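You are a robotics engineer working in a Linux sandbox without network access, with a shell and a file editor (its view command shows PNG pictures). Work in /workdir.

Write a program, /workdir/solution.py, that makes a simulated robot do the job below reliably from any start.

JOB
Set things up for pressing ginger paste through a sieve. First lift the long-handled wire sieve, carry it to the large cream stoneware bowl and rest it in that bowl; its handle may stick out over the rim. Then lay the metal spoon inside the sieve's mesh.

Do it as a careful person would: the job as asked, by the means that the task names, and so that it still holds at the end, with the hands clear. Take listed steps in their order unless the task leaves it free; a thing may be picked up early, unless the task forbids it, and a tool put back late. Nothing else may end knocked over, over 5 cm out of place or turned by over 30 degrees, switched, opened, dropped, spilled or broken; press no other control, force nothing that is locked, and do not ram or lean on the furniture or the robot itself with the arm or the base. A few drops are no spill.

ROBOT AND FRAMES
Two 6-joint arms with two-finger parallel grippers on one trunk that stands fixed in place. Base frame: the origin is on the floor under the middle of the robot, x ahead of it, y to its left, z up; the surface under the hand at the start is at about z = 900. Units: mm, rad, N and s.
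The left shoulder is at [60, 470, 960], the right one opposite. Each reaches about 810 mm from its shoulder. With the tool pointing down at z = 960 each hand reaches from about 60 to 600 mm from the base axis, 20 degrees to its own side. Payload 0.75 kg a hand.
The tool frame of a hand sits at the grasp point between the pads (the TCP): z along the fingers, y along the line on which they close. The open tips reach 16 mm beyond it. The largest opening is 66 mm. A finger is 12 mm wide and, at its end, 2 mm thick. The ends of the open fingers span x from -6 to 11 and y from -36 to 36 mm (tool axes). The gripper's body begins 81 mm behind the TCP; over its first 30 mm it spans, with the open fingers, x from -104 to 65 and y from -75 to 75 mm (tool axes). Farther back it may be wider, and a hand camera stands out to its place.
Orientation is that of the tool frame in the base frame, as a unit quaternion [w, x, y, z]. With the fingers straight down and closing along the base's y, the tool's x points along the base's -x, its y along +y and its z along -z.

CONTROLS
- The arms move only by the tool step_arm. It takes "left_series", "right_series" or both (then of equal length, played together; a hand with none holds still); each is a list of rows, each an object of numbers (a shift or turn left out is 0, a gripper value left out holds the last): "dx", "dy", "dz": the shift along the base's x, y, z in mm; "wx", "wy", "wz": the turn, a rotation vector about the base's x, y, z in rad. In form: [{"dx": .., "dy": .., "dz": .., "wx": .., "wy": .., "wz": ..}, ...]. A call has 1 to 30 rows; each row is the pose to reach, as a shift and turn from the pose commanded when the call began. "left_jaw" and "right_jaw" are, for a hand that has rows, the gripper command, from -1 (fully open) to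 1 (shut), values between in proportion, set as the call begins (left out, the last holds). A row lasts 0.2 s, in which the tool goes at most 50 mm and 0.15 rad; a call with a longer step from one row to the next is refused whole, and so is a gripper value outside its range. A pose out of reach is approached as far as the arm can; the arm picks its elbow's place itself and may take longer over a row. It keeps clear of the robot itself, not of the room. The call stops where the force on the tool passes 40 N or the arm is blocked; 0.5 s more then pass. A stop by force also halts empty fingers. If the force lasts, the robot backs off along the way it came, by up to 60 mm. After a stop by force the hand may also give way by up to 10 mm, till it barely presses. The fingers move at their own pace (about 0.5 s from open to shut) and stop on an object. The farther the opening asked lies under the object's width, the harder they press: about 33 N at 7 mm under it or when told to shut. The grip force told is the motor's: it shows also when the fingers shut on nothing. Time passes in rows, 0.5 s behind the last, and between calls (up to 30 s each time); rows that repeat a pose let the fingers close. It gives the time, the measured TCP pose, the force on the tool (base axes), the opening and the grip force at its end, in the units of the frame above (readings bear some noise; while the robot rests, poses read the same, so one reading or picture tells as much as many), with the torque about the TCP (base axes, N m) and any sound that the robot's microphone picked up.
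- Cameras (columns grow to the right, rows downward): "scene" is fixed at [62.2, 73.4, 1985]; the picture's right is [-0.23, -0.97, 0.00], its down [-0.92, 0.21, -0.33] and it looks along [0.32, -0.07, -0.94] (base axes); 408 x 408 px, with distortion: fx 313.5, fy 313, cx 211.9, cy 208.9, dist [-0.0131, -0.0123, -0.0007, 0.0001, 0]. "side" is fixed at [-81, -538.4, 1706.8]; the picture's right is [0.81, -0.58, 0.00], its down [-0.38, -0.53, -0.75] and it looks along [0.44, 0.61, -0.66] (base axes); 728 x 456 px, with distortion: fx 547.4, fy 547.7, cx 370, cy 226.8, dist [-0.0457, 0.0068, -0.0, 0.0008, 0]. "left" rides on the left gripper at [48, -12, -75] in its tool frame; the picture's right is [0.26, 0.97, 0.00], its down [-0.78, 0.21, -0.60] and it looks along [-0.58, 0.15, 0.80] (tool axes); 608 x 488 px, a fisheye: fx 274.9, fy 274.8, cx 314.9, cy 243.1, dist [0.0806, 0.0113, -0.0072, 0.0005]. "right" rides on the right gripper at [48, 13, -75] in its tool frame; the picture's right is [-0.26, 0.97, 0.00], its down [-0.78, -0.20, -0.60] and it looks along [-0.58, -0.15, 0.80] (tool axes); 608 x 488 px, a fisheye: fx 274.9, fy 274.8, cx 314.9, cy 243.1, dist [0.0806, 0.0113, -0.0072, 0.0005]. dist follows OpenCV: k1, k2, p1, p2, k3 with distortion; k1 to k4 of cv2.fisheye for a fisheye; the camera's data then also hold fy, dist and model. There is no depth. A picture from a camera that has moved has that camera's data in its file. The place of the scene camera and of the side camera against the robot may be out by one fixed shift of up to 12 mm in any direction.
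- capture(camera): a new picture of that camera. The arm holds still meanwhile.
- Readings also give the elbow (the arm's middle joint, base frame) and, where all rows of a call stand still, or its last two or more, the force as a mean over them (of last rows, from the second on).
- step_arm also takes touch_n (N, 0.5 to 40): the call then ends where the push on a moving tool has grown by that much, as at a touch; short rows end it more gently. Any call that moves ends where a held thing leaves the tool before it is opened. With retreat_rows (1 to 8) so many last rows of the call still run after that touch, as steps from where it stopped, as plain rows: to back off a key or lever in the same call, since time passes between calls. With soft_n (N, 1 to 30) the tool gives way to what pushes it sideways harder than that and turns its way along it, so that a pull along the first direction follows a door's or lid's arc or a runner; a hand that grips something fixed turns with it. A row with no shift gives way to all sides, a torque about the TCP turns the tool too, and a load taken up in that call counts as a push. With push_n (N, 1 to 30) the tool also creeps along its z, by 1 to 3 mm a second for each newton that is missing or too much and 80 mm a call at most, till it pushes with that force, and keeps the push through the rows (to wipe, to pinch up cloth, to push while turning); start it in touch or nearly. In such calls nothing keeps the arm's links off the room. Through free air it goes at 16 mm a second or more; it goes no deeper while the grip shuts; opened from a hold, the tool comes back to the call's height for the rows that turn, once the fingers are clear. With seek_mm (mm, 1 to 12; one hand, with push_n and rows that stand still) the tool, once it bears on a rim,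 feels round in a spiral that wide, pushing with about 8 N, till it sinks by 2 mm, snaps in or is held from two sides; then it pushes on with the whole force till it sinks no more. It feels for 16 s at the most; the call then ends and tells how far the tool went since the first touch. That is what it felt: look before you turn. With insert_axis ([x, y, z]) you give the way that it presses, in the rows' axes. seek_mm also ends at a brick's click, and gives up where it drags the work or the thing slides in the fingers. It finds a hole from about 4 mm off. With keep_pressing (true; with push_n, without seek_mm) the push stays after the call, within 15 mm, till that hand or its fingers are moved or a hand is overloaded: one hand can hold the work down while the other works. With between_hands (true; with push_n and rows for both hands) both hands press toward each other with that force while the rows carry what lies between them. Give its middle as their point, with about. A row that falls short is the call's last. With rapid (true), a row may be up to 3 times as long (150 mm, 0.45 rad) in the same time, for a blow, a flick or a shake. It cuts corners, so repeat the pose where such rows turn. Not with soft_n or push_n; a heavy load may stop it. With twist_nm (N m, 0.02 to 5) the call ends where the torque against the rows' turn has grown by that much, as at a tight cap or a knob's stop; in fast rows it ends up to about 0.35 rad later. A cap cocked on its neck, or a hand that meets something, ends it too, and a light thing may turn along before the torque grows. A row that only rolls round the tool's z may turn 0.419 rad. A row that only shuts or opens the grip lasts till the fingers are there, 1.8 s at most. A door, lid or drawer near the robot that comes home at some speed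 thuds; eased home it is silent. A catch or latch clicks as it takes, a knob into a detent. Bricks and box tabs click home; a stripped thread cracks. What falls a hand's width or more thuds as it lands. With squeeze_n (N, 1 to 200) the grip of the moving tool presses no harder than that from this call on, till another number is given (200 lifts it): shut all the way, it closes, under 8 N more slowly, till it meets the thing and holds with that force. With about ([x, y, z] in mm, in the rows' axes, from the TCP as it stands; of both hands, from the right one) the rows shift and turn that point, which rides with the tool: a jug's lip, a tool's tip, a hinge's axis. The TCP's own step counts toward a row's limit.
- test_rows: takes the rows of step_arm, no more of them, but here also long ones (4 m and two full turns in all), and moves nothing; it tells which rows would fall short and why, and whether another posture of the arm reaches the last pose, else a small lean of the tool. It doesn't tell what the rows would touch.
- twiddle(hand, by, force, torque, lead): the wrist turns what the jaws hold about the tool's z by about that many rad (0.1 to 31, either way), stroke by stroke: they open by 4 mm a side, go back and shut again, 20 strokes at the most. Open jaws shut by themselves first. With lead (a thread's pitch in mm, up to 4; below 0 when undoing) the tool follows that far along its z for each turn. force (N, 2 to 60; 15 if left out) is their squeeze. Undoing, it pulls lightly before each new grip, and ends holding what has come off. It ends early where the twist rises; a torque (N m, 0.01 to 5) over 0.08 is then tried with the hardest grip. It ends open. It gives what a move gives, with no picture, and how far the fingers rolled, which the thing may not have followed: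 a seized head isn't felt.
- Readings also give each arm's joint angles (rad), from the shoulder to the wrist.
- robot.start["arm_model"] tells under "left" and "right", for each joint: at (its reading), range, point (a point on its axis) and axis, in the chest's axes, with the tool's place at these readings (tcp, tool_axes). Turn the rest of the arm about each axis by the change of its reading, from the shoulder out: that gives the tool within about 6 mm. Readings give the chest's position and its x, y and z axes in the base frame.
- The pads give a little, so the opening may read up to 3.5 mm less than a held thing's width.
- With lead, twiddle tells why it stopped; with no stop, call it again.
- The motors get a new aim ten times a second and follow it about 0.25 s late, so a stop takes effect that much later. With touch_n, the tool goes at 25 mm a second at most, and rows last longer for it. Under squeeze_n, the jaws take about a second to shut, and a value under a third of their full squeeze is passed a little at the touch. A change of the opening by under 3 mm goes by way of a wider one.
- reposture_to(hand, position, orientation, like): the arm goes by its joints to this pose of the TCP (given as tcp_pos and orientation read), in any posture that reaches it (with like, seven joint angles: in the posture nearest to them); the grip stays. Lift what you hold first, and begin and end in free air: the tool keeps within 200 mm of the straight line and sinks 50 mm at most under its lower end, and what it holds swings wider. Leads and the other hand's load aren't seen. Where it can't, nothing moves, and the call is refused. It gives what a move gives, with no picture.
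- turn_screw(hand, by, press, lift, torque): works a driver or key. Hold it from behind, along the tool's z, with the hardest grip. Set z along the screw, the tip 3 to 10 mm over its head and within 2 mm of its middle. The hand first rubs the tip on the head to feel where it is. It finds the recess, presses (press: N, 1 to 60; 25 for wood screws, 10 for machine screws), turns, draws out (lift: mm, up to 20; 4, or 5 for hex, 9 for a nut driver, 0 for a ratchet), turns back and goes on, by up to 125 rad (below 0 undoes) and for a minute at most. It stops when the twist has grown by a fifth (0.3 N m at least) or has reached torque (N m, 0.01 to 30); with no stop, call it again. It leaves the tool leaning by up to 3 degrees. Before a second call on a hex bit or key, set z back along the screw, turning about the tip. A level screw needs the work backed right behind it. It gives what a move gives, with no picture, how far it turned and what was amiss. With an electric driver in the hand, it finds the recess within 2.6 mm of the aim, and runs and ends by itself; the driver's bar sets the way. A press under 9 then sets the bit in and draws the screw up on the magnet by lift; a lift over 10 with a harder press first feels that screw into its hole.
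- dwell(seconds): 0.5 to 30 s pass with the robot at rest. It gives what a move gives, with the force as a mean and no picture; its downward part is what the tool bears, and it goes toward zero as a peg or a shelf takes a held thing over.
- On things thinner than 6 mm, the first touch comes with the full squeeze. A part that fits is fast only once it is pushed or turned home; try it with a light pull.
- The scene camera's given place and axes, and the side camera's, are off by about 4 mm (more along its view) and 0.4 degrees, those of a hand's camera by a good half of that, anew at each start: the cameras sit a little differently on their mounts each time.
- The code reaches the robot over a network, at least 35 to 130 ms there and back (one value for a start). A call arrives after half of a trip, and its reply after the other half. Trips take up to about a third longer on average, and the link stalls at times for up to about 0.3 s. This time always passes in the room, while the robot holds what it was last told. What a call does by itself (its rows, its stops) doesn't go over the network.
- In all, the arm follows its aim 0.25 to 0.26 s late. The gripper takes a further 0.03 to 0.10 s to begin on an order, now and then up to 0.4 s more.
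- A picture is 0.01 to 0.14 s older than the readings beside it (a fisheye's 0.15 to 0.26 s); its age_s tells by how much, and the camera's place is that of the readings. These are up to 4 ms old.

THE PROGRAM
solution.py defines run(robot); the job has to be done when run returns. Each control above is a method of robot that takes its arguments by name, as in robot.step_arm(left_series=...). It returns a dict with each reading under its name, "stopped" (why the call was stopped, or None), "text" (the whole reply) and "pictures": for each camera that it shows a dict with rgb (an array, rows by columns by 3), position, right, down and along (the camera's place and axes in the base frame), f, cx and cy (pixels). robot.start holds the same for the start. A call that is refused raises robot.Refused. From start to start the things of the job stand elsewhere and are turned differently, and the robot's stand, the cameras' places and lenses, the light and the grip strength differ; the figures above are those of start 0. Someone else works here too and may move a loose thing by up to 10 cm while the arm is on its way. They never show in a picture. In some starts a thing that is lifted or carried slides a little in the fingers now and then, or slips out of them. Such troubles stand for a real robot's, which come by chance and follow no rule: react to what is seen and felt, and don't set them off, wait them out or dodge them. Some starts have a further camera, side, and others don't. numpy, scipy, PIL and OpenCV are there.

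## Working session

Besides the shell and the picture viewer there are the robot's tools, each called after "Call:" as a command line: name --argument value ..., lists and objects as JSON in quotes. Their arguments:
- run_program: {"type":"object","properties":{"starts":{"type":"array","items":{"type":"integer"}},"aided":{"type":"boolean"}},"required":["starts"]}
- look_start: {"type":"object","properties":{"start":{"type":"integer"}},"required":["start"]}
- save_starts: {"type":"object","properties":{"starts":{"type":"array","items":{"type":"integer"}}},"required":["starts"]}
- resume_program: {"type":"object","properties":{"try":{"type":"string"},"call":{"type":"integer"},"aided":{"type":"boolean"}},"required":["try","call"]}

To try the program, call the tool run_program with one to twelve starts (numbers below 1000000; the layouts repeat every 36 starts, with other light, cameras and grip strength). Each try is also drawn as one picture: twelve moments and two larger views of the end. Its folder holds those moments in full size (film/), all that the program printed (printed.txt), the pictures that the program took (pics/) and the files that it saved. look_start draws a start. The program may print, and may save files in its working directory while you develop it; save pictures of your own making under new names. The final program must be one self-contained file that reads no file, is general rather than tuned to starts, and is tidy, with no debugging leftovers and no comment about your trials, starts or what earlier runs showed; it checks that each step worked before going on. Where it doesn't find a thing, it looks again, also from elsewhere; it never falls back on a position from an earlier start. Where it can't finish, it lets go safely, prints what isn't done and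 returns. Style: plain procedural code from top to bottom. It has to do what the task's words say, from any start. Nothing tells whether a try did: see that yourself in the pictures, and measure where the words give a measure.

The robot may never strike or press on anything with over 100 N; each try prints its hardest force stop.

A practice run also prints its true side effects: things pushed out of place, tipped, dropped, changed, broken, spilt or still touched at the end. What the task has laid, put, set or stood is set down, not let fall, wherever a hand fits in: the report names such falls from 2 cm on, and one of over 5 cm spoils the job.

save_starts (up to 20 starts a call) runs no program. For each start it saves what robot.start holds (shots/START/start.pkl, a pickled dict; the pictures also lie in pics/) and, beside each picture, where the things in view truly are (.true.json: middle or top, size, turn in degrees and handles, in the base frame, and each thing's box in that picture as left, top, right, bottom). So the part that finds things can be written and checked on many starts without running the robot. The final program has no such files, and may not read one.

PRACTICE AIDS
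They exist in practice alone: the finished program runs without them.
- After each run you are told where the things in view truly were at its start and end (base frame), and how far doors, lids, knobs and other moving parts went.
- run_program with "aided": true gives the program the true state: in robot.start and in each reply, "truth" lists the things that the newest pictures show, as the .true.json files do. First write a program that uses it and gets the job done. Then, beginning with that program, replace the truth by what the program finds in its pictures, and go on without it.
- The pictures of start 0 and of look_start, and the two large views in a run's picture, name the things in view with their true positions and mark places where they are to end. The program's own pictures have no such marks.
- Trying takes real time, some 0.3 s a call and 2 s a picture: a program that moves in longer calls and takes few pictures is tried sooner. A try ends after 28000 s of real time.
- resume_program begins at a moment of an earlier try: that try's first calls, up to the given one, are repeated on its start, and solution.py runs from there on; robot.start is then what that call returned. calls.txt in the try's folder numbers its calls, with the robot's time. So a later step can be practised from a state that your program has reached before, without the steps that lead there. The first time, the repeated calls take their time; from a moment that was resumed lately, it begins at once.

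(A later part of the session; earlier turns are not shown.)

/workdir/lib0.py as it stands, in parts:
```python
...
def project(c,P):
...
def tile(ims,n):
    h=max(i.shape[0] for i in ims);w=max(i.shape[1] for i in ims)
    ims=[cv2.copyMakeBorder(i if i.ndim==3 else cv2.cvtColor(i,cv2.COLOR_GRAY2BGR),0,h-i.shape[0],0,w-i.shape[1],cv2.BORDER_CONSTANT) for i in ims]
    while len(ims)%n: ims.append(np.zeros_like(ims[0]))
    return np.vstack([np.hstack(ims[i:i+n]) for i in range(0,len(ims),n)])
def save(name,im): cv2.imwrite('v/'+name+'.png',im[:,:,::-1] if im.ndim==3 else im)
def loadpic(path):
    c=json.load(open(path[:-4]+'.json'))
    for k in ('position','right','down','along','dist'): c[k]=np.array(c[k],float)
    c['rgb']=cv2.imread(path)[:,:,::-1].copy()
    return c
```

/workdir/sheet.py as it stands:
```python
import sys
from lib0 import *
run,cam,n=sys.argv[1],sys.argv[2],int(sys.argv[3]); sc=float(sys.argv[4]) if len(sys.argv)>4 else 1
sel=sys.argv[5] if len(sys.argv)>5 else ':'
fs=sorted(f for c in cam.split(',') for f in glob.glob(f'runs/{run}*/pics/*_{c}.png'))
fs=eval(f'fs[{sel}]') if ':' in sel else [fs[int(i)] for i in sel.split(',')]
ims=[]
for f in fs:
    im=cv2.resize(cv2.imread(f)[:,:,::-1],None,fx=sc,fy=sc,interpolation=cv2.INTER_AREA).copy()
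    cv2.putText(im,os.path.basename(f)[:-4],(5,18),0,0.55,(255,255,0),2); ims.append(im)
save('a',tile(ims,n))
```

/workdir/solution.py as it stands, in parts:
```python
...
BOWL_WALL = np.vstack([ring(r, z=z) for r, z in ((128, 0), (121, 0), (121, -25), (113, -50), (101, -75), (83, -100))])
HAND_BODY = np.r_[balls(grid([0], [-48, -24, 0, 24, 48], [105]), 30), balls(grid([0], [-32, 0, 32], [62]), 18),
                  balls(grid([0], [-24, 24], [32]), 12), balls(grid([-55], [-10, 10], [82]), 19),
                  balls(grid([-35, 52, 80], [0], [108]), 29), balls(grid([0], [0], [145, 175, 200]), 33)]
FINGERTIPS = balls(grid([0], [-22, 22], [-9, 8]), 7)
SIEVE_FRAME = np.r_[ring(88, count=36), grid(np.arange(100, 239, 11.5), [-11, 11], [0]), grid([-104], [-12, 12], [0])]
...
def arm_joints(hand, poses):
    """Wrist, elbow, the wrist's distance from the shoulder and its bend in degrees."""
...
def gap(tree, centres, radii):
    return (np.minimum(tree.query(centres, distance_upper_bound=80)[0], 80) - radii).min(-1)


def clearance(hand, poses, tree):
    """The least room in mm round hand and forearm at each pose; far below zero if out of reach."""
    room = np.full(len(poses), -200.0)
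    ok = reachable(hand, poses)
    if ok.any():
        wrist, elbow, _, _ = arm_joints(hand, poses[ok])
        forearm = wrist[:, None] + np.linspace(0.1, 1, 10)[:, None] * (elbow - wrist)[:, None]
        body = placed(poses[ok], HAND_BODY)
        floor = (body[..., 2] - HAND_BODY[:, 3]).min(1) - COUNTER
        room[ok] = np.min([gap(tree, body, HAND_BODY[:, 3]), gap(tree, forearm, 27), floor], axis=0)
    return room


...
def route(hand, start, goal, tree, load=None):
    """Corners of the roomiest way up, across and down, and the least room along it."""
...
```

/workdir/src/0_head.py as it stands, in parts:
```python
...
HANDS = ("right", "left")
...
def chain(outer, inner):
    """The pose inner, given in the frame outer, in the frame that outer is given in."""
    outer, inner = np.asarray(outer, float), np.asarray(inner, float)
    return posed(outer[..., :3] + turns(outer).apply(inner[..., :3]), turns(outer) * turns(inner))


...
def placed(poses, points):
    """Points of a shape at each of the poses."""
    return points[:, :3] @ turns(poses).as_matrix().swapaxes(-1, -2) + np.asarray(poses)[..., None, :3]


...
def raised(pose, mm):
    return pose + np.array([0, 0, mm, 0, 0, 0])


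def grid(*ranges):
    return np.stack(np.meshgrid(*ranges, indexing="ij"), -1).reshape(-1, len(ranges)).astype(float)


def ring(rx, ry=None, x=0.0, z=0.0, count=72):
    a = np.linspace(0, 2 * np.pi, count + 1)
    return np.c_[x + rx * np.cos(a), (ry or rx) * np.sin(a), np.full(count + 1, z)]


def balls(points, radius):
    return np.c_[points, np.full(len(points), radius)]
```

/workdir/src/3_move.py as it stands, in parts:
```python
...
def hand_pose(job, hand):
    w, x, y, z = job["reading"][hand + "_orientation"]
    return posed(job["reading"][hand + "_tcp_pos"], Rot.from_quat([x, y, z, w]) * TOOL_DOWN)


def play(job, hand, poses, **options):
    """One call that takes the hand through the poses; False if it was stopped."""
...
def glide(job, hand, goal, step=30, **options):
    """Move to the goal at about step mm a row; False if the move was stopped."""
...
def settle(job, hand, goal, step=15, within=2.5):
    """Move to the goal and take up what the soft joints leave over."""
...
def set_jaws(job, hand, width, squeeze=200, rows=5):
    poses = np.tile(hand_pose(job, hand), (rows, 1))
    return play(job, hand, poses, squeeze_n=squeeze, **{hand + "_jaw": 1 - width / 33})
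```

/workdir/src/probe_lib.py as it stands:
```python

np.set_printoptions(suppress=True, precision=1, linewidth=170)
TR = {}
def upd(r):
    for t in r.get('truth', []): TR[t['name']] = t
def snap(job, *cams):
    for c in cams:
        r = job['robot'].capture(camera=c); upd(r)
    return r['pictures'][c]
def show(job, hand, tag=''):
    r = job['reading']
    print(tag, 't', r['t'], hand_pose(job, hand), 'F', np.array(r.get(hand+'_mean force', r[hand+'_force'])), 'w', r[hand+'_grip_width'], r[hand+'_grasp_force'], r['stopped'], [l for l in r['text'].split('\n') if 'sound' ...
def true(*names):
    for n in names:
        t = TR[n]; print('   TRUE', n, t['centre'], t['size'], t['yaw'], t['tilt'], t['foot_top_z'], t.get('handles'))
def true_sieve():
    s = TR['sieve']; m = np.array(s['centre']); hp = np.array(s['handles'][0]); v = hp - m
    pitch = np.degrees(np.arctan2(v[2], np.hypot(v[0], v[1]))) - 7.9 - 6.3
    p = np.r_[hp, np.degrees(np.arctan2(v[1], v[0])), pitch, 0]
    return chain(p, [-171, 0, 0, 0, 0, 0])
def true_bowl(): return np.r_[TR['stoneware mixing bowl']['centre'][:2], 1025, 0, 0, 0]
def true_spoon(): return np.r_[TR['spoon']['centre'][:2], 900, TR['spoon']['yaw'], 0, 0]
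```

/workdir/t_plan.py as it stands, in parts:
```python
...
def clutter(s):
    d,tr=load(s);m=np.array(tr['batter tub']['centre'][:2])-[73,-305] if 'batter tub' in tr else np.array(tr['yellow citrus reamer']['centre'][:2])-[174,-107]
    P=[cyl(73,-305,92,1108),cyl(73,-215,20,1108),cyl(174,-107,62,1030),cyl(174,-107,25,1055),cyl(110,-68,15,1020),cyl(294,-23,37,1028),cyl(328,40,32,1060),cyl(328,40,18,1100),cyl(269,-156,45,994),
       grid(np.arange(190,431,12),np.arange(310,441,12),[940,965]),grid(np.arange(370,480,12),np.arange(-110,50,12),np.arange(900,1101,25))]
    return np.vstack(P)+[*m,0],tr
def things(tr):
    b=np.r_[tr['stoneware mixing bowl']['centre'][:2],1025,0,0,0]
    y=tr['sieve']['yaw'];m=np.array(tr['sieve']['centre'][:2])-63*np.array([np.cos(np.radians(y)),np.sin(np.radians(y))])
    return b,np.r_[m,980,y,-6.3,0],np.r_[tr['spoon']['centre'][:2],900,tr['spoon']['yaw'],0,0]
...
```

```bash
cd /workdir && cat runs/008_start2/printed.txt | head -60; ls runs/008_start2/pics | grep png | tr '\n' ' '
```

```text
 t 7.6 [ 470.7  -59.3 1100.1   45.6   40.1   -0.4] F [-15.1 -16.8 -10.1] w 65.9 0.0 None []
 t 13.2 [ 259.1  149.9 1127.9  -50.2   49.8   -0.3] F [ 1.8 -2.3 -6. ] w 65.9 0.1 None []
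hover t 24.4 [ 398.8 -267.6 1003.2   90.6   42.4   -0.9] F [-8.6 -1.6  1.4] w 49.9 0.2 None []
at t 28.1 [ 399.3 -236.3  958.6   88.9   41.8    1.4] F [10.5  1.7 -2.6] w 49.9 0.0 None []
shut t 30.0 [ 399.3 -236.3  958.6   89.3   41.8    1. ] F [11.9  2.8 -0.4] w 22.6 33.4 None []
up t 32.6 [ 404.9 -233.1 1115.1   88.9   41.6    1.4] F [  0.2   1.5 -10.3] w 22.6 33.2 None []
[ 402.3 -114.5 1141.   -88.4   -7.4    0. ]
above t 36.3 [ 377.2   16.9 1133.5   58.8   30.1   -3.2] F [-15.1 -25.9 -19.9] w 22.6 33.2 None []
[ 431.9  124.1 1132.7 -119.5    5.5    0. ]
low t 40.9 [ 383.    19.1 1064.8   56.5   29.8    0.2] F [ -0.7   0.6 -10.5] w 22.6 33.4 None []
[ 438.3  127.3 1063.9 -119.3    5.7    0. ]
final t 44.8 [ 381.7   15.9 1040.3   56.8   30.5   -0.2] F [-3.  -7.9 -6.9] w 22.6 32.5 None []
[ 436.8  124.  1039.2 -119.5    6.     0. ]
sq t 46.6 [ 381.5   17.1 1042.7   56.6   30.8    0. ] F [ -7.5 -11.   -9.4] w 23.0 13.3 None []
[ 436.6  123.6 1027.2 -119.7   13.1    0. ]
sq t 48.3 [ 381.4   17.  1044.6   56.6   30.7   -0. ] F [ -8.1 -12.7  -9.8] w 23.0 7.0 None []
[ 436.   123.1 1029.8 -119.5   12.9    0. ]
sq t 50.0 [ 381.7   17.3 1045.1   56.6   30.8    0. ] F [-6.5 -9.9 -8. ] w 23.4 3.5 None []
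[ 436.3  124.3 1029.8 -119.2   13.2    0. ]
open t 51.9 [ 381.6   17.3 1045.6   56.6   30.9   -0.1] F [-3.7 -5.8 -4.3] w 45.2 0.1 None []
[ 435.9  124.2  995.5 -119.    15.4    0. ]
   TRUE sieve [402.0, 63.0, 987.0] [347.0, 170.0, 93.0] -119.0 22 [879.0, 1096.0] [[356.0, -20.0, 1041.0]]
   TRUE stoneware mixing bowl [450.0, 120.0, 962.0] [260.0, 256.0, 125.0] -90.0 0 [900.0, 1025.0] None
[ 435.9  124.2  995.5 -119.    15.4    0. ]
   TRUE sieve [402.0, 63.0, 987.0] [347.0, 170.0, 93.0] -119.0 22 [879.0, 1096.0] [[356.0, -20.0, 1041.0]]
high t 59.1 [ 543.7 -159.8 1103.6   48.    30.4    0.2] F [-21.8 -11.3 -11.1] w 45.2 0.0 None []
hover t 63.7 [ 521.3 -183.   991.3   48.6   30.7   -0.5] F [12.8 12.7 18.4] w 44.9 0.0 None []
near t 67.8 [ 550.6 -154.9  936.3   47.9   30.2    0. ] F [-19.6 -10.3  -2.5] w 45.2 0.2 None []
dn0 t 69.1 [ 550.7 -153.8  934.3   48.    30.1    0. ] F [-10.9  -6.5   1.9] w 45.2 0.0 None []
dn1 t 70.3 [ 551.8 -153.   933.4   48.1   30.4   -0.1] F [-4.2 -1.9  4.3] w 45.2 0.1 None []
dn2 t 71.5 [ 552.5 -152.5  931.6   48.2   30.6   -0.1] F [0.3 0.7 5.9] w 45.2 0.1 None []
dn3 t 72.7 [ 553.2 -152.1  929.1   48.3   30.6   -0.3] F [1.6 1.5 6.2] w 45.2 0.1 None []
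dn4 t 73.9 [ 553.3 -151.5  926.5   48.3   30.7   -0.2] F [3.  2.2 6.8] w 45.2 0.1 None []
dn5 t 75.1 [ 553.  -151.7  924.1   48.3   30.7   -0.2] F [3.5 2.4 6.7] w 45.2 0.2 None []
dn6 t 76.3 [ 553.  -151.3  921.1   48.3   30.7   -0.2] F [2.6 2.1 6.5] w 45.2 0.1 None []
dn7 t 77.5 [ 553.7 -151.   917.7   48.4   30.7   -0.2] F [0.8 1.4 6.3] w 45.2 0.0 None []
dn8 t 78.7 [ 553.7 -151.1  914.1   48.3   30.7   -0.2] F [3.2 1.9 7.6] w 45.2 0.1 None []
dn9 t 79.9 [ 554.2 -150.8  914.1   48.3   31.    -0.2] F [-0.2 -0.   9.8] w 45.2 0.2 None []
dn10 t 81.1 [ 554.7 -150.4  913.9   48.3   31.1   -0.2] F [ 1.6  0.  12.1] w 45.2 0.7 None []
dn11 t 82.2 [ 555.4 -150.2  913.7   48.3   31.6   -0.3] F [ 2.2  0.4 15.6] w 45.6 0.9 None []
shut t 84.5 [ 551.1 -143.3  913.4   48.6   31.6    0.1] F [-6.3  0.3 10.6] w 1.6 32.4 None []
   TRUE spoon [570.0, -114.0, 915.0] [189.0, 39.0, 18.0] 60.0 90 [888.0, 942.0] [[557.0, -137.0, 913.0]]
up t 86.3 [ 547.8 -163.6  934.    47.5   26.1    0.9] F [  1.4   1.5 -10. ] w 1.6 32.7 None []
   TRUE spoon [566.0, -135.0, 932.0] [189.0, 39.0, 18.0] 60.0 92 [912.0, 953.0] [[553.0, -157.0, 932.0]]
sq14 t 88.0 [ 548.8 -164.3  935.4   47.3   26.3    0.9] F [ 1.7  1.1 -8.9] w 2.0 14.3 None []
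   TRUE spoon [567.0, -135.0, 932.0] [189.0, 39.0, 18.0] 59.0 92 [910.0, 955.0] [[554.0, -158.0, 933.0]]
sq8 t 89.8 [ 549.  -164.   936.4   47.3   26.4    0.7] F [ 3.8  2.3 -7.6] w 2.3 7.7 None []
   TRUE spoon [568.0, -135.0, 933.0] [189.0, 39.0, 18.0] 59.0 92 [908.0, 957.0] [[554.0, -157.0, 934.0]]
sq5 t 91.4 [ 549.2 -164.   937.4   47.3   26.4    0.7] F [ 5.8  3.4 -6.1] w 2.3 6.5 None []
   TRUE spoon [568.0, -135.0, 933.0] [189.0, 39.0, 18.0] 59.0 92 [908.0, 959.0] [[554.0, -157.0, 935.0]]
sq3 t 93.1 [ 548.9 -163.7  938.4   47.2   26.5    0.8] F [ 2.4  1.9 -7.3] w 2.3 4.3 None []
   TRUE spoon [567.0, -135.0, 934.0] [189.0, 39.0, 18.0] 59.0 92 [906.0, 961.0] [[554.0, -157.0, 935.0]]
sq2 t 94.8 [ 549.1 -163.6  939.1   47.2   26.6    0.8] F [ 2.1  1.9 -7.2] w 2.3 4.0 None []
   TRUE spoon [568.0, -135.0, 934.0] [189.0, 39.0, 18.0] 59.0 92 [906.0, 962.0] [[554.0, -157.0, 936.0]]
sq1 t 96.5 [ 548.8 -164.5  939.7   47.4   26.3    0.7] F [-0.5  0.3 -7.8] w 2.7 3.7 None []
   TRUE spoon [567.0, -135.0, 934.0] [189.0, 39.0, 18.0] 59.0 92 [904.0, 964.0] [[553.0, -158.0, 936.0]]
000_left.png 000_right.png 000_scene.png 000_side.png 009_left.png 010_side.png 011_scene.png 015_right.png 019_right.png 024_right.png 028_right.png 030_right.png 031_scene.png 035_right.png 040_right.png 041_side.png 043_right.png 046_right.png 048_right.png 050_right.png 053_right.png 054_scene.png 055_side.png 058_right.png 063_right.png 068_right.png 083_right.png 084_side.png 087_right.png 089_right.png 091_right.png 094_right.png 096_right.png 098_right.png 101_right.png 103_right.png 
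```

View /workdir/runs/008_start2/film.png

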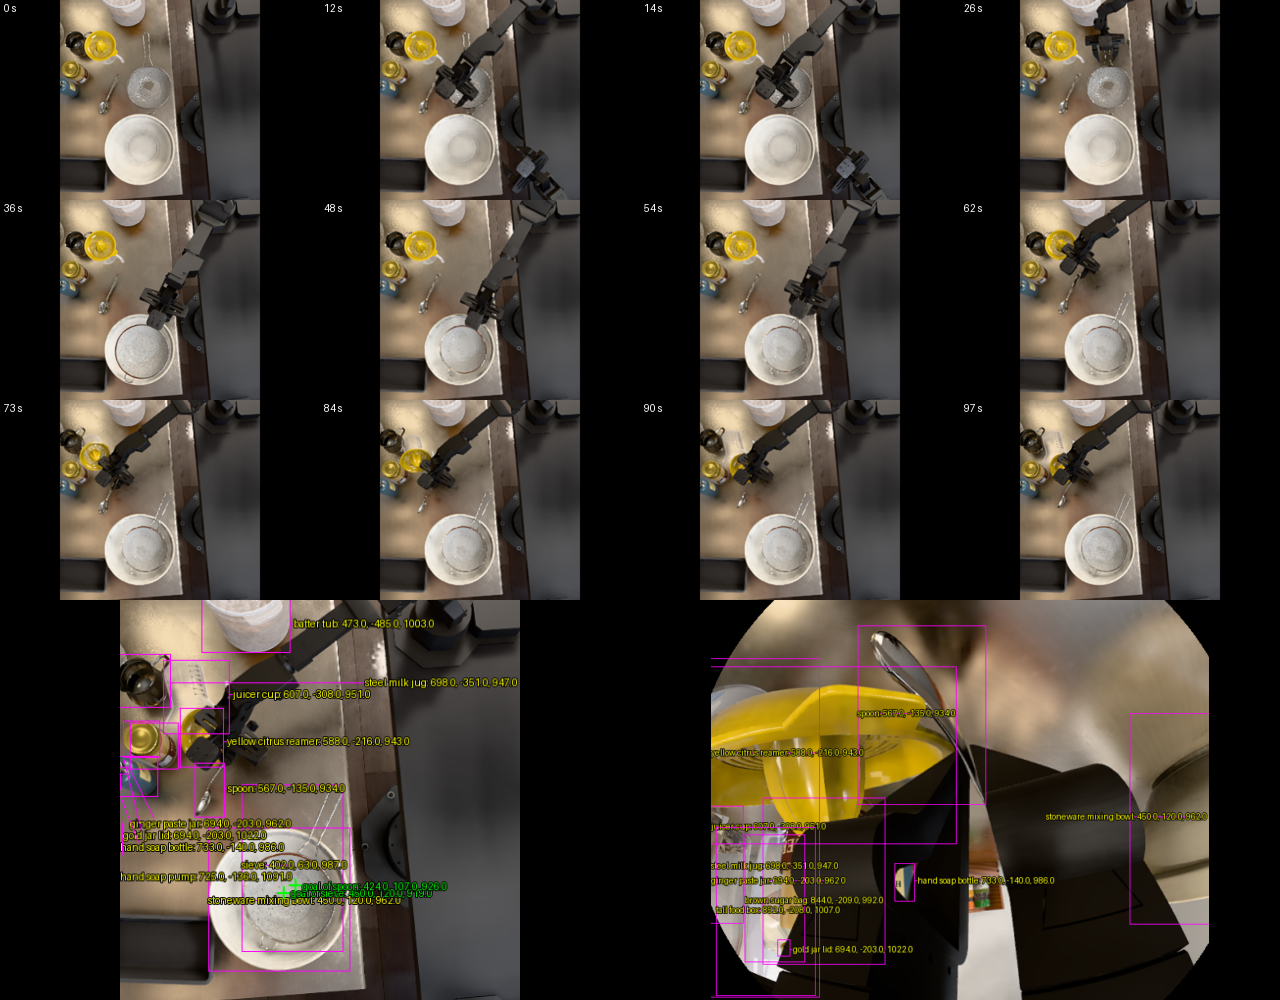

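```bash
cd /workdir
python sheet.py 008 right 4 0.66 "1:17"
```

```text
(no output)
```

View /workdir/v/a.png

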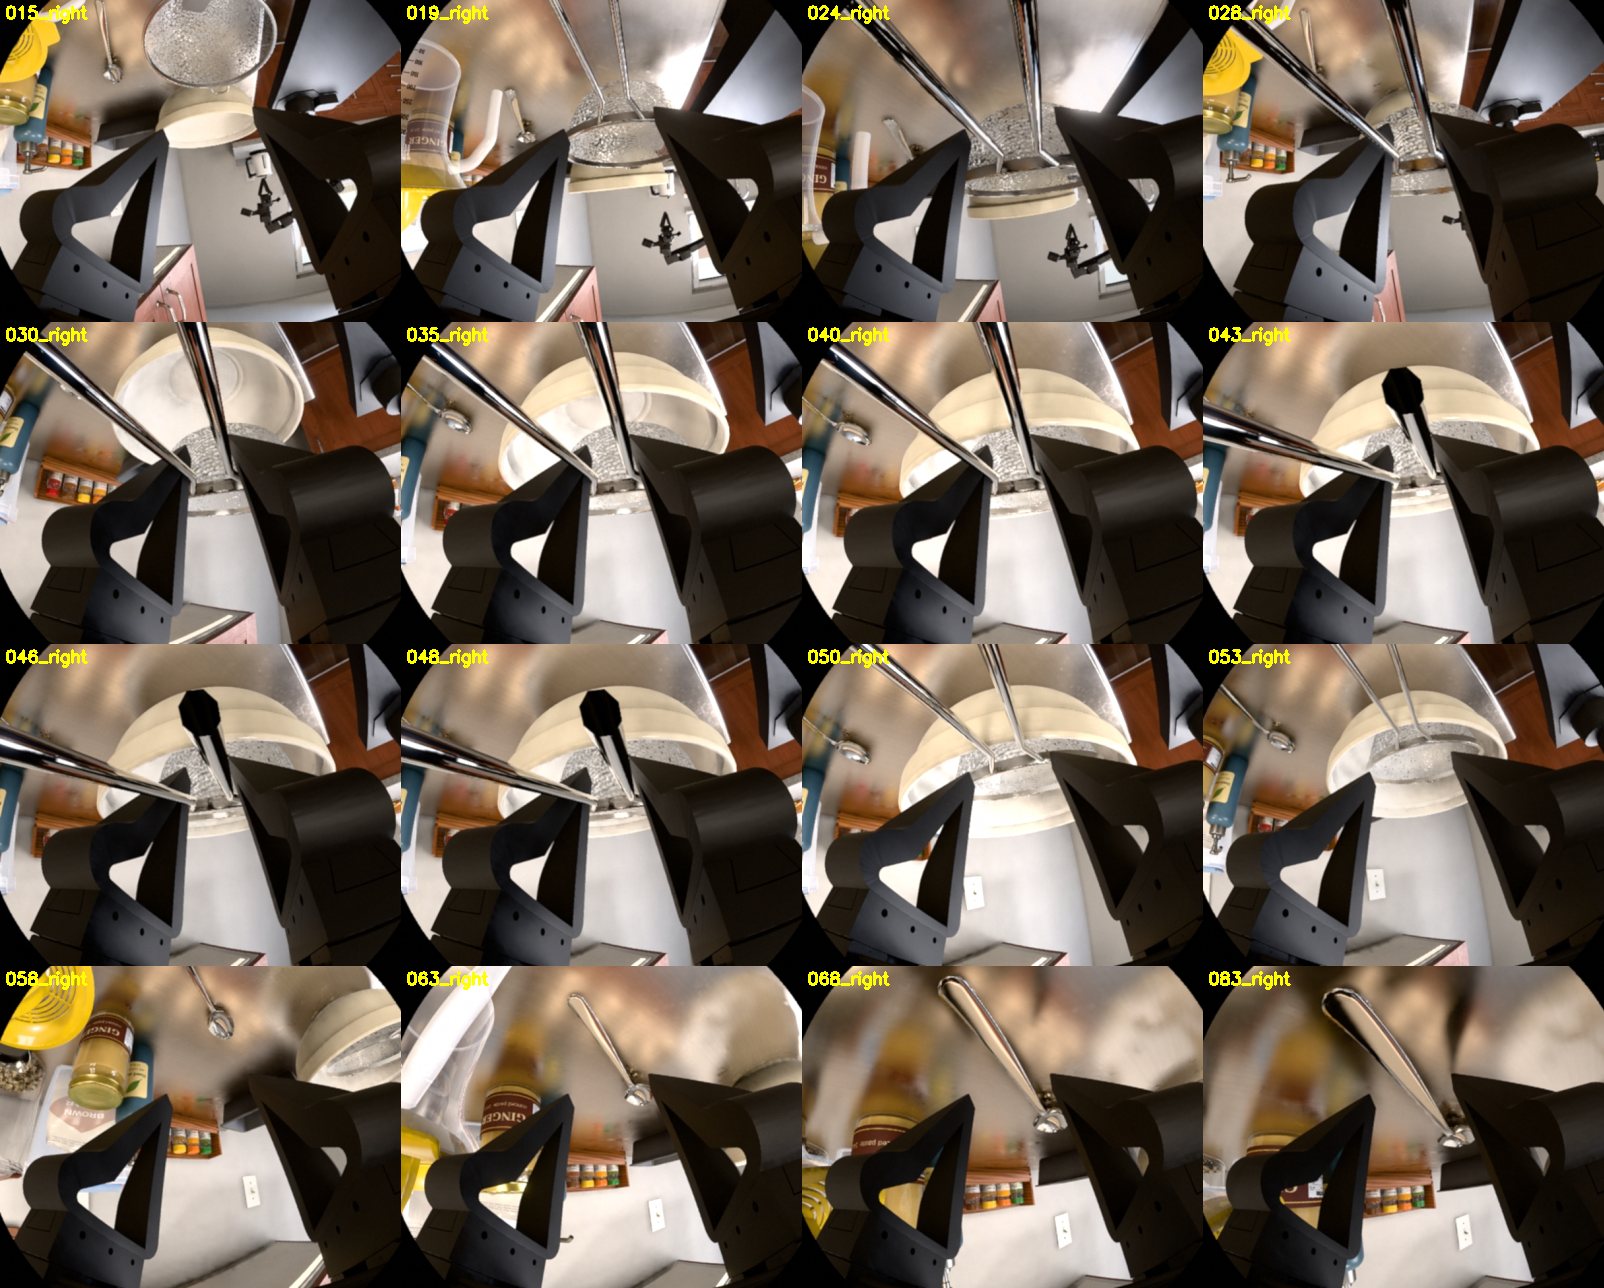

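```bash
cd /workdir && cat > t_arm.py <<'E'
exec(open('src/0_head.py').read()+open('src/2_plan.py').read())
import lib0
from lib0 import *
p=np.array([[470.7,-59.3,1100.1,45.6,40.1,-0.4]])
w,e,_,_=arm_joints('right',p)
S=np.r_[np.c_[placed(p[0],HAND_BODY),HAND_BODY[:,3]],balls(w+np.linspace(.1,1,10)[:,None]*(e-w),27),[[*p[0,:3],2]]]
ims=[]
for f,sc in(('009_left',2),('010_side',2)):
    c=loadpic(f'runs/008_start2/pics/{f}.png');g=(255*(c['rgb']/255.)**0.5).astype(np.uint8)
    im=cv2.resize(g,None,fx=sc,fy=sc,interpolation=cv2.INTER_CUBIC)
    uv=(project(c,S[:,:3])+.5)*sc
    for (u,v),s in zip(uv,S): cv2.circle(im,(int(u),int(v)),int(sc*c['f']*s[3]/np.linalg.norm(s[:3]-c['position'])),(0,255,0),1)
    lo=np.maximum(uv.min(0)-120,0).astype(int);hi=(uv.max(0)+120).astype(int)
    im=im[lo[1]:hi[1],lo[0]:hi[0]]
    ims.append(im[::-1,::-1].copy() if 'left' in f else im)
save('a',tile(ims,2))
E
python t_arm.py
```

```text
(no output)
```

View /workdir/v/a.png

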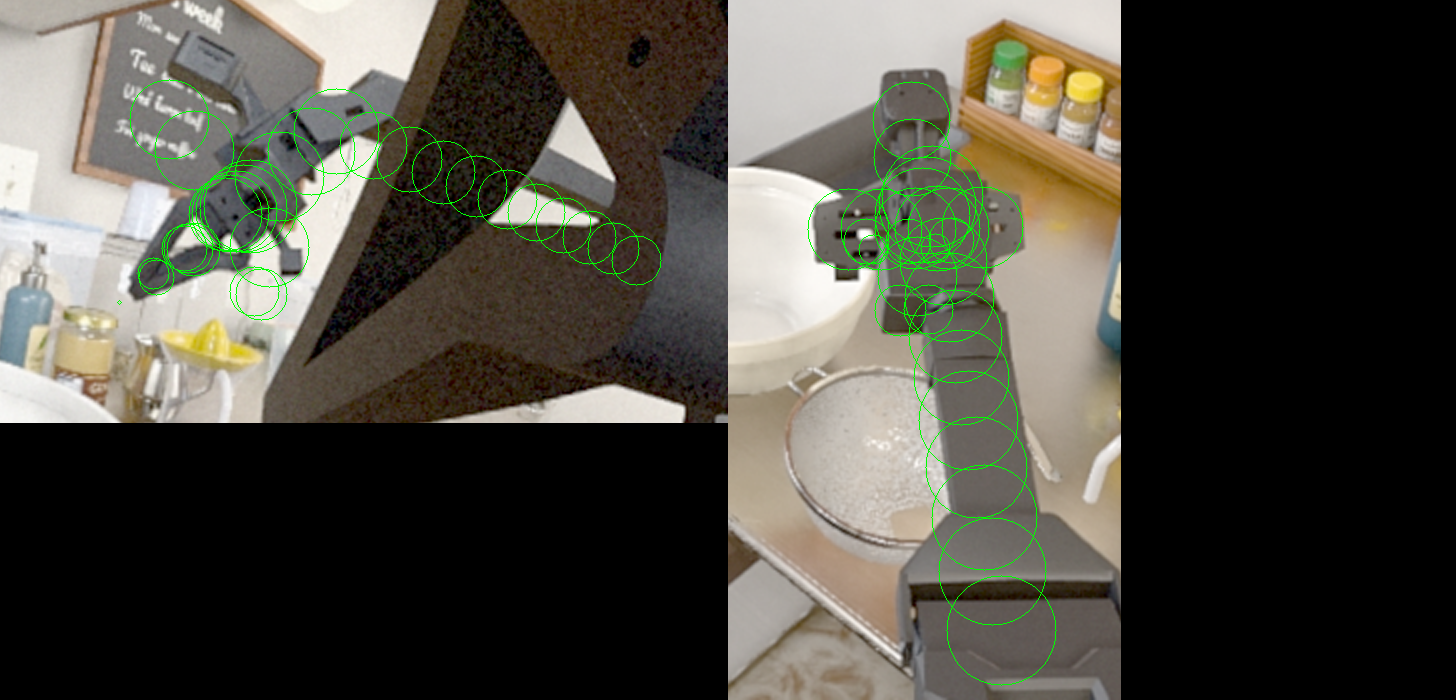

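```bash
cd /workdir && python - <<'E'
s=open('src/2_plan.py').read()
a=s.index('HAND_BODY =');b=s.index('FINGERTIPS =')
s=s[:a]+'''HAND_BODY = np.r_[balls(grid([0], [-50, -25, 0, 25, 50], [103]), 29), balls(grid([-12, 12], [-30, 30], [62]), 17),
                  balls(grid([0], [-24, 24], [32]), 13), balls(grid([-55], [-12, 12], [82]), 13),
                  balls([(-38, 0, 102)], 14), balls(grid([52, 80], [0], [108]), 28),
                  balls(grid([5], [0], [135, 157, 179, 200]), 26)]
FOREARM_RADII = np.array([22, 22, 22, 22, 22, 22, 24, 34, 42, 42])
'''+s[b:]
s=s.replace('gap(tree, forearm, 27)','gap(tree, forearm, FOREARM_RADII)')
open('src/2_plan.py','w').write(s)
E
cat > t_hard.py <<'E'
import t_plan
from t_plan import *
for st in (594,601):
  t_plan.STRETCH=st
  for s in (15,22,28,6,31,19):
    C,tr=clutter(s);b,sv,sp=things(tr)
    tree=cKDTree(np.vstack([C,placed(b,BOWL_WALL)]))
    for hand in HANDS:
      for name,ss,mis,rolls in (('stem',np.arange(-80,26,10),30,[0]),('stem45',np.arange(-80,26,10),45,[0]),('roll',np.arange(-80,26,10),30,[-20,-10,0,10,20]),('head',[55,63,70],45,[0]),('head90',[55,63,70],90,[0])):
        G=grid(ss,[0],[15],np.r_[np.arange(-mis,mis+1,5),180+np.arange(-mis,mis+1,5)],np.arange(10,53,1.5),rolls)
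        r=clearance(hand,chain(sp,G),tree);i=np.argmax(r)
        if r[i]>-100 and (s in(15,22,28) or name=='stem'): print(st,s,hand,name,'best %.0f'%r[i],G[i])
E
python t_hard.py
```

```text
594 15 right head90 best 9 [ 63.   0.  15. 255.  52.   0.]
594 15 left stem best 1 [ 20.   0.  15. 165.  42.   0.]
594 15 left stem45 best 1 [ 20.   0.  15. 165.  42.   0.]
594 15 left roll best 2 [ 10.   0.  15. 150.  43.  10.]
594 15 left head best 0 [ 55.   0.  15. 160.  31.   0.]
594 15 left head90 best 0 [ 55.   0.  15. 160.  31.   0.]
594 22 right stem45 best 9 [ 20.   0.  15. 225.  52.   0.]
594 22 right roll best 11 [ 20.   0.  15. 205.  48.  20.]
594 22 right head best 19 [ 55.   0.  15. 225.  46.   0.]
594 22 right head90 best 26 [ 70.   0.  15. 240.  42.   0.]
594 22 left stem best 5 [ 20.   0.  15. 155.  44.   0.]
594 22 left stem45 best 6 [ 20.   0.  15. 145.  46.   0.]
594 22 left roll best 5 [ 20.   0.  15. 155.  48. -10.]
594 22 left head best 12 [ 63.   0.  15. 150.  31.   0.]
594 22 left head90 best 12 [ 63.   0.  15. 150.  31.   0.]
594 28 left stem best 1 [10.  0. 15. 30. 37.  0.]
594 28 left stem45 best 4 [10.  0. 15. 40. 34.  0.]
594 28 left roll best 5 [10.  0. 15. 15. 26. 20.]
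594 28 left head best 1 [55.  0. 15. 40. 43.  0.]
594 28 left head90 best 7 [63.  0. 15. 65. 46.  0.]
594 6 right stem best 28 [ 10.   0.  15. -30.  37.   0.]
594 31 right stem best 28 [-30.   0.  15. 150.  36.   0.]
594 31 left stem best -15 [-70.   0.  15.  20.  46.   0.]
594 19 right stem best 26 [ 20.   0.  15. 150.  42.   0.]
594 19 left stem best 30 [ 0.  0. 15. 30. 28.  0.]
601 15 right head90 best 12 [ 70.   0.  15. 260.  49.   0.]
601 15 left stem best 3 [ 20.   0.  15. 165.  40.   0.]
601 15 left stem45 best 3 [ 20.   0.  15. 165.  40.   0.]
601 15 left roll best 5 [ 20.   0.  15. 150.  38.  10.]
601 15 left head best 6 [ 55.   0.  15. 160.  28.   0.]
601 15 left head90 best 6 [ 55.   0.  15. 160.  28.   0.]
601 22 right stem45 best 12 [ 20.   0.  15. 225.  50.   0.]
601 22 right roll best 15 [ 20.   0.  15. 205.  44.  20.]
601 22 right head best 20 [ 55.   0.  15. 225.  44.   0.]
601 22 right head90 best 27 [ 63.   0.  15. 240.  40.   0.]
601 22 left stem best 5 [ 20.   0.  15. 155.  44.   0.]
601 22 left stem45 best 6 [ 20.   0.  15. 145.  46.   0.]
601 22 left roll best 5 [ 20.   0.  15. 155.  48. -10.]
601 22 left head best 12 [ 63.   0.  15. 150.  31.   0.]
601 22 left head90 best 12 [ 63.   0.  15. 150.  31.   0.]
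601 28 left stem best 5 [10.  0. 15. 30. 36.  0.]
601 28 left stem45 best 6 [10.  0. 15. 45. 32.  0.]
601 28 left roll best 7 [20.  0. 15. 30. 30. 20.]
601 28 left head best 5 [55.  0. 15. 45. 42.  0.]
601 28 left head90 best 7 [63.  0. 15. 65. 46.  0.]
601 6 right stem best 29 [ 10.   0.  15. -30.  34.   0.]
601 31 right stem best 29 [-30.   0.  15. 150.  32.   0.]
601 31 left stem best -14 [-80.   0.  15.   5.  49.   0.]
601 19 right stem best 27 [ 20.   0.  15. 150.  38.   0.]
601 19 left stem best 30 [ 0.  0. 15. 30. 28.  0.]
```

```bash
cd /workdir && sed -n 45,60p runs/008_start2/calls.txt | cut -c1-150 && cat >> src/probe_lib.py <<'E'
def cyl(x,y,r,top): return np.vstack([ring(q,z=z,count=max(6,int(q/1.5)))+[x,y,0] for z in np.arange(top,899,-12) for q in ([r] if z<top else np.arange(r,0,-12))])
def true_clutter(m):
    P=[cyl(73,-305,92,1108),cyl(73,-215,20,1108),cyl(174,-107,62,1030),cyl(174,-107,25,1055),cyl(110,-68,15,1020),cyl(294,-23,37,1028),cyl(328,40,32,1060),cyl(328,40,18,1100),cyl(269,-156,45,994),
       grid(np.arange(190,431,12),np.arange(310,441,12),[940,965]),grid(np.arange(370,480,12),np.arange(-110,50,12),np.arange(900,1101,25))]
    return np.vstack(P)+[*m,0]
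E
cat > src/probe2.py <<'E'

def down(job, h, g, mode):
    settle(job, h, raised(g, 35), 20)
    glide(job, h, raised(g, 10), 8)
    if mode == 'touch':
        p = hand_pose(job, h)
        play(job, h, np.array([raised(p, -4 * i) for i in range(1, 12)]), touch_n=5); show(job, h, ' touch'); print(job['reading']['stopped'])
        return
    zs = [hand_pose(job, h)[2]]
    for i in range(14):
        p = hand_pose(job, h)
        play(job, h, np.array([raised(p, -3)] * 2)); zs.append(hand_pose(job, h)[2])
        if len(zs) > 2 and zs[-3] - zs[-1] < 1.2: break
    print('  zs', np.array(zs), job['reading'][h + '_force'])
    if mode == 'back':
        play(job, h, np.array([raised(hand_pose(job, h), 9)] * 2)); show(job, h, ' back')

def run(robot):
    job = dict(robot=robot, reading=robot.start); h = 'right'
    set_jaws(job, h, 40); snap(job, 'scene')
    sv, b = true_sieve(), true_bowl()
    tree = cKDTree(np.vstack([true_clutter([400, -180]), placed(b, BOWL_WALL), placed(sv, SIEVE_FRAME)]))
    def travel(goal, **kw):
        cs, room = route(h, hand_pose(job, h), goal, tree); print('  route room %.0f' % room)
        for c in cs: glide(job, h, c, **kw)
    home = np.array([480, -135, 900, 35, 0, 0.])
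    tests = [(15, 0, 22, 'step'), (-45, 0, 30, 'step'), (-45, 0, 30, 'back'), (-45, 0, 30, 'touch'), (-70, 0, 35, 'back'), (-20, 0, 10, 'back'), (0, 25, 30, 'back'), (-45, -25, 30, 'back'),
             (15, 0, 44, 'back'), (15, 30, 40, 'touch'), (-70, 0, 10, 'touch'), (63, 0, 30, 'back'), (63, 40, 30, 'back')]
    for s, mis, t, mode in tests:
        snap(job, h); sp = true_spoon()
        g = chain(sp, [s, 0, 16, mis, t, 0])
        room = clearance(h, g[None], tree)[0]
        print('=== s', s, 'mis', mis, 'tilt', t, mode, 'spoon', sp, TR['spoon']['tilt'], 'room %.0f' % room)
        if room < 12: continue
        travel(raised(g, 35), right_jaw=1 - (40 if s < 40 else 64) / 33)
        down(job, h, g, mode)
        set_jaws(job, h, 0); show(job, h, 'shut'); z = hand_pose(job, h)[2]
        glide(job, h, raised(g, 50), 15); snap(job, h); show(job, h, 'up'); true('spoon')
        print('RES', s, mis, t, mode, 'w', job['reading'][h + '_grip_width'], 'tilt', TR['spoon']['tilt'], 'ft', TR['spoon']['foot_top_z'], 'z', z)
        p = chain(home, [s, 0, z - 900 + 2, 0, t, 0])
        glide(job, h, raised(p, 40), 15); settle(job, h, p, 8)
        set_jaws(job, h, 40 if s < 40 else 64)
        glide(job, h, raised(p, 60), 15)
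E
cat src/0_head.py src/2_plan.py src/3_move.py src/probe_lib.py src/probe2.py > solution.py && python -c "import solution"
```

```text
45 54.1 s capture
46 54.2 s capture
47 54.3 s capture
48 56.9 s step_arm
49 59.1 s step_arm
50 59.1 s capture
51 61.8 s step_arm
52 62.7 s step_arm
53 63.7 s step_arm
54 63.8 s capture
55 65.6 s step_arm
56 66.8 s step_arm
57 67.8 s step_arm
58 67.9 s capture
59 69.1 s step_arm
60 70.3 s step_arm
```

Call:
resume_program --try "runs/008_start2" --call 44 --aided true

```text
start 2: the program ran to its end; ended at 308 s after 205 calls; force stops 0; side effects: sieve was let fall 3 cm into its place; picture: runs/009_start2/film.png
truly, at the start (base frame, mm): sieve middle [400.0, -180.0, 946.0], turned -90.0 degrees; stoneware mixing bowl middle [450.0, 120.0, 962.0], turned -90.0 degrees; spoon middle [569.0, -116.0, 909.0], turned 63.0 degrees; batter tub lid middle [473.0, -485.0, 1105.0], turned -90.0 degrees; batter tub middle [473.0, -485.0, 1003.0], turned -90.0 degrees; yellow citrus reamer middle [574.0, -287.0, 1030.0], turned -90.0 degrees; spare tub lid middle [627.0, -659.0, 1107.0], turned -90.0 degrees; juicer cup middle [566.0, -286.0, 961.0], turned -90.0 degrees; spare tub middle [627.0, -662.0, 1004.0], turned -90.0 degrees
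truly, at the end (base frame, mm): sieve middle [402.0, 63.0, 987.0], turned -119.0 degrees; stoneware mixing bowl middle [450.0, 120.0, 962.0], turned -90.0 degrees; spoon middle [503.0, -162.0, 909.0], turned 11.0 degrees; juicer cup middle [566.0, -286.0, 961.0], turned -90.0 degrees; ginger paste jar middle [694.0, -203.0, 962.0], turned -70.0 degrees; yellow citrus reamer middle [574.0, -287.0, 1030.0], turned -90.0 degrees; hand soap bottle middle [733.0, -140.0, 986.0], turned -65.0 degrees; gold jar lid middle [694.0, -203.0, 1022.0], turned -70.0 degrees; hand soap pump middle [725.0, -136.0, 1091.0], slid to -0.0 (shut 0.0, open 12.0); steel milk jug middle [669.0, -336.0, 947.0], turned -150.0 degrees; front lid clip middle [788.0, -216.0, 1100.0], turned to 0.0 degrees (shut 0.0, open 110.0); brown sugar bag middle [844.0, -209.0, 992.0], turned -83.0 degrees; tall food box middle [852.0, -208.0, 1007.0], turned -83.0 degrees; left lid clip middle [841.0, -119.0, 1100.0], turned to 0.0 degrees (shut 0.0, open 110.0); loaf tin middle [710.0, 200.0, 935.0], turned -6.0 degrees; blue cleaning cloth middle [845.0, -214.0, 1121.0], its own corners [[876.0, -132.0, 1129.0], [880.0, -136.0, 1128.0], [797.0, -145.0, 1122.0], [800.0, -143.0, 1123.0]], 18% lying open
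truly, parts that move: hand soap pump slides from 0 (shut) to 12 (open) mm: -0 at the start, -0 to -0 on the way, -0 at the end; front lid clip turns from 0 (shut) to 110 (open) degrees: 0 at the start, 0 to 0 on the way, 0 at the end; left lid clip turns from 0 (shut) to 110 (open) degrees: 0 at the start, 0 to 0 on the way, 0 at the end
.   50.    0.    0.] 14 room -200
=== s 15 mis 30 tilt 40 touch spoon [ 466. -117.  900.   50.    0.    0.] 14 room 25
  route room 26
 touch t 237.7 [ 478.4 -105.5  914.7   80.3   41.2   -1.1] F [-3.9 -1.9 -2.1] w 39.4 0.1 stopped in row 11 (right hand): the force on the tool changed by as much as was asked; the commanded pose now lies on the row's line, as far along as the tool got []
stopped in row 11 (right hand): the force on the tool changed by as much as was asked; the commanded pose now lies on the row's line, as far along as the tool got
shut t 239.7 [ 476.8 -105.6  914.4   80.7   40.9   -1.1] F [-2.6 -1.8 -0.5] w 3.9 32.5 None []
up t 241.3 [ 475.  -106.5  947.1   79.1   38.6    1.8] F [ -1.9   0.  -10.4] w 1.6 32.9 None []
   TRUE spoon [481.0, -125.0, 948.0] [189.0, 39.0, 18.0] 78.0 90 [920.0, 977.0] [[476.0, -151.0, 946.0]]
RES 15 30 40 touch w 1.6 tilt 90 ft [920.0, 977.0] z 914.4
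=== s -70 mis 0 tilt 10 touch spoon [ 485. -147.  900.   27.    0.    0.] 14 room 35
  route room 24
 touch t 263.0 [ 419.1 -180.4  915.7   27.     9.6    0.1] F [-7.7 -5.  -2.1] w 40.2 0.1 stopped in row 5 (right hand): the force on the tool changed by as much as was asked; the commanded pose now lies on the row's line, as far along as the tool got []
stopped in row 5 (right hand): the force on the tool changed by as much as was asked; the commanded pose now lies on the row's line, as far along as the tool got
shut t 264.8 [ 418.6 -181.9  916.6   27.2    9.2   -0.1] F [-9.  -6.8 -0.1] w 1.6 33.0 None []
up t 266.4 [ 422.  -179.4  948.4   27.1    8.    -0.7] F [ 0.9 -0.8 -8.9] w 1.6 32.8 None []
   TRUE spoon [480.0, -133.0, 943.0] [189.0, 39.0, 18.0] 29.0 87 [919.0, 968.0] [[457.0, -146.0, 942.0]]
RES -70 0 10 touch w 1.6 tilt 87 ft [919.0, 968.0] z 916.6
=== s 63 mis 0 tilt 30 back spoon [ 490. -137.  900.   32.    0.    0.] 14 room 31
  route room 33
  zs [936.3 932.8 930.1 927.2 925.  921.3 918.  915.5 913.8 913.6 913.7] [0.0, 0.9, 13.6]
 back t 294.3 [ 545.3 -102.1  914.    32.2   31.4    0.1] F [-8.1 -7.3  0.3] w 63.6 0.0 None []
shut t 296.1 [ 544.9 -102.4  914.    32.    31.2    0.2] F [-5.4 -3.7  4.5] w 35.9 32.7 None []
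up t 297.7 [ 541.1 -105.4  935.7   32.2   27.1   -0.4] F [-2.8 -2.  -8.6] w 35.9 33.1 None []
   TRUE spoon [485.0, -140.0, 936.0] [189.0, 39.0, 18.0] 33.0 16 [915.0, 956.0] [[463.0, -154.0, 937.0]]
RES 63 0 30 back w 35.9 tilt 16 ft [915.0, 956.0] z 914.0
=== s 63 mis 40 tilt 30 back spoon [ 503. -162.  900.   11.    0.    0.] 17 room -23
```

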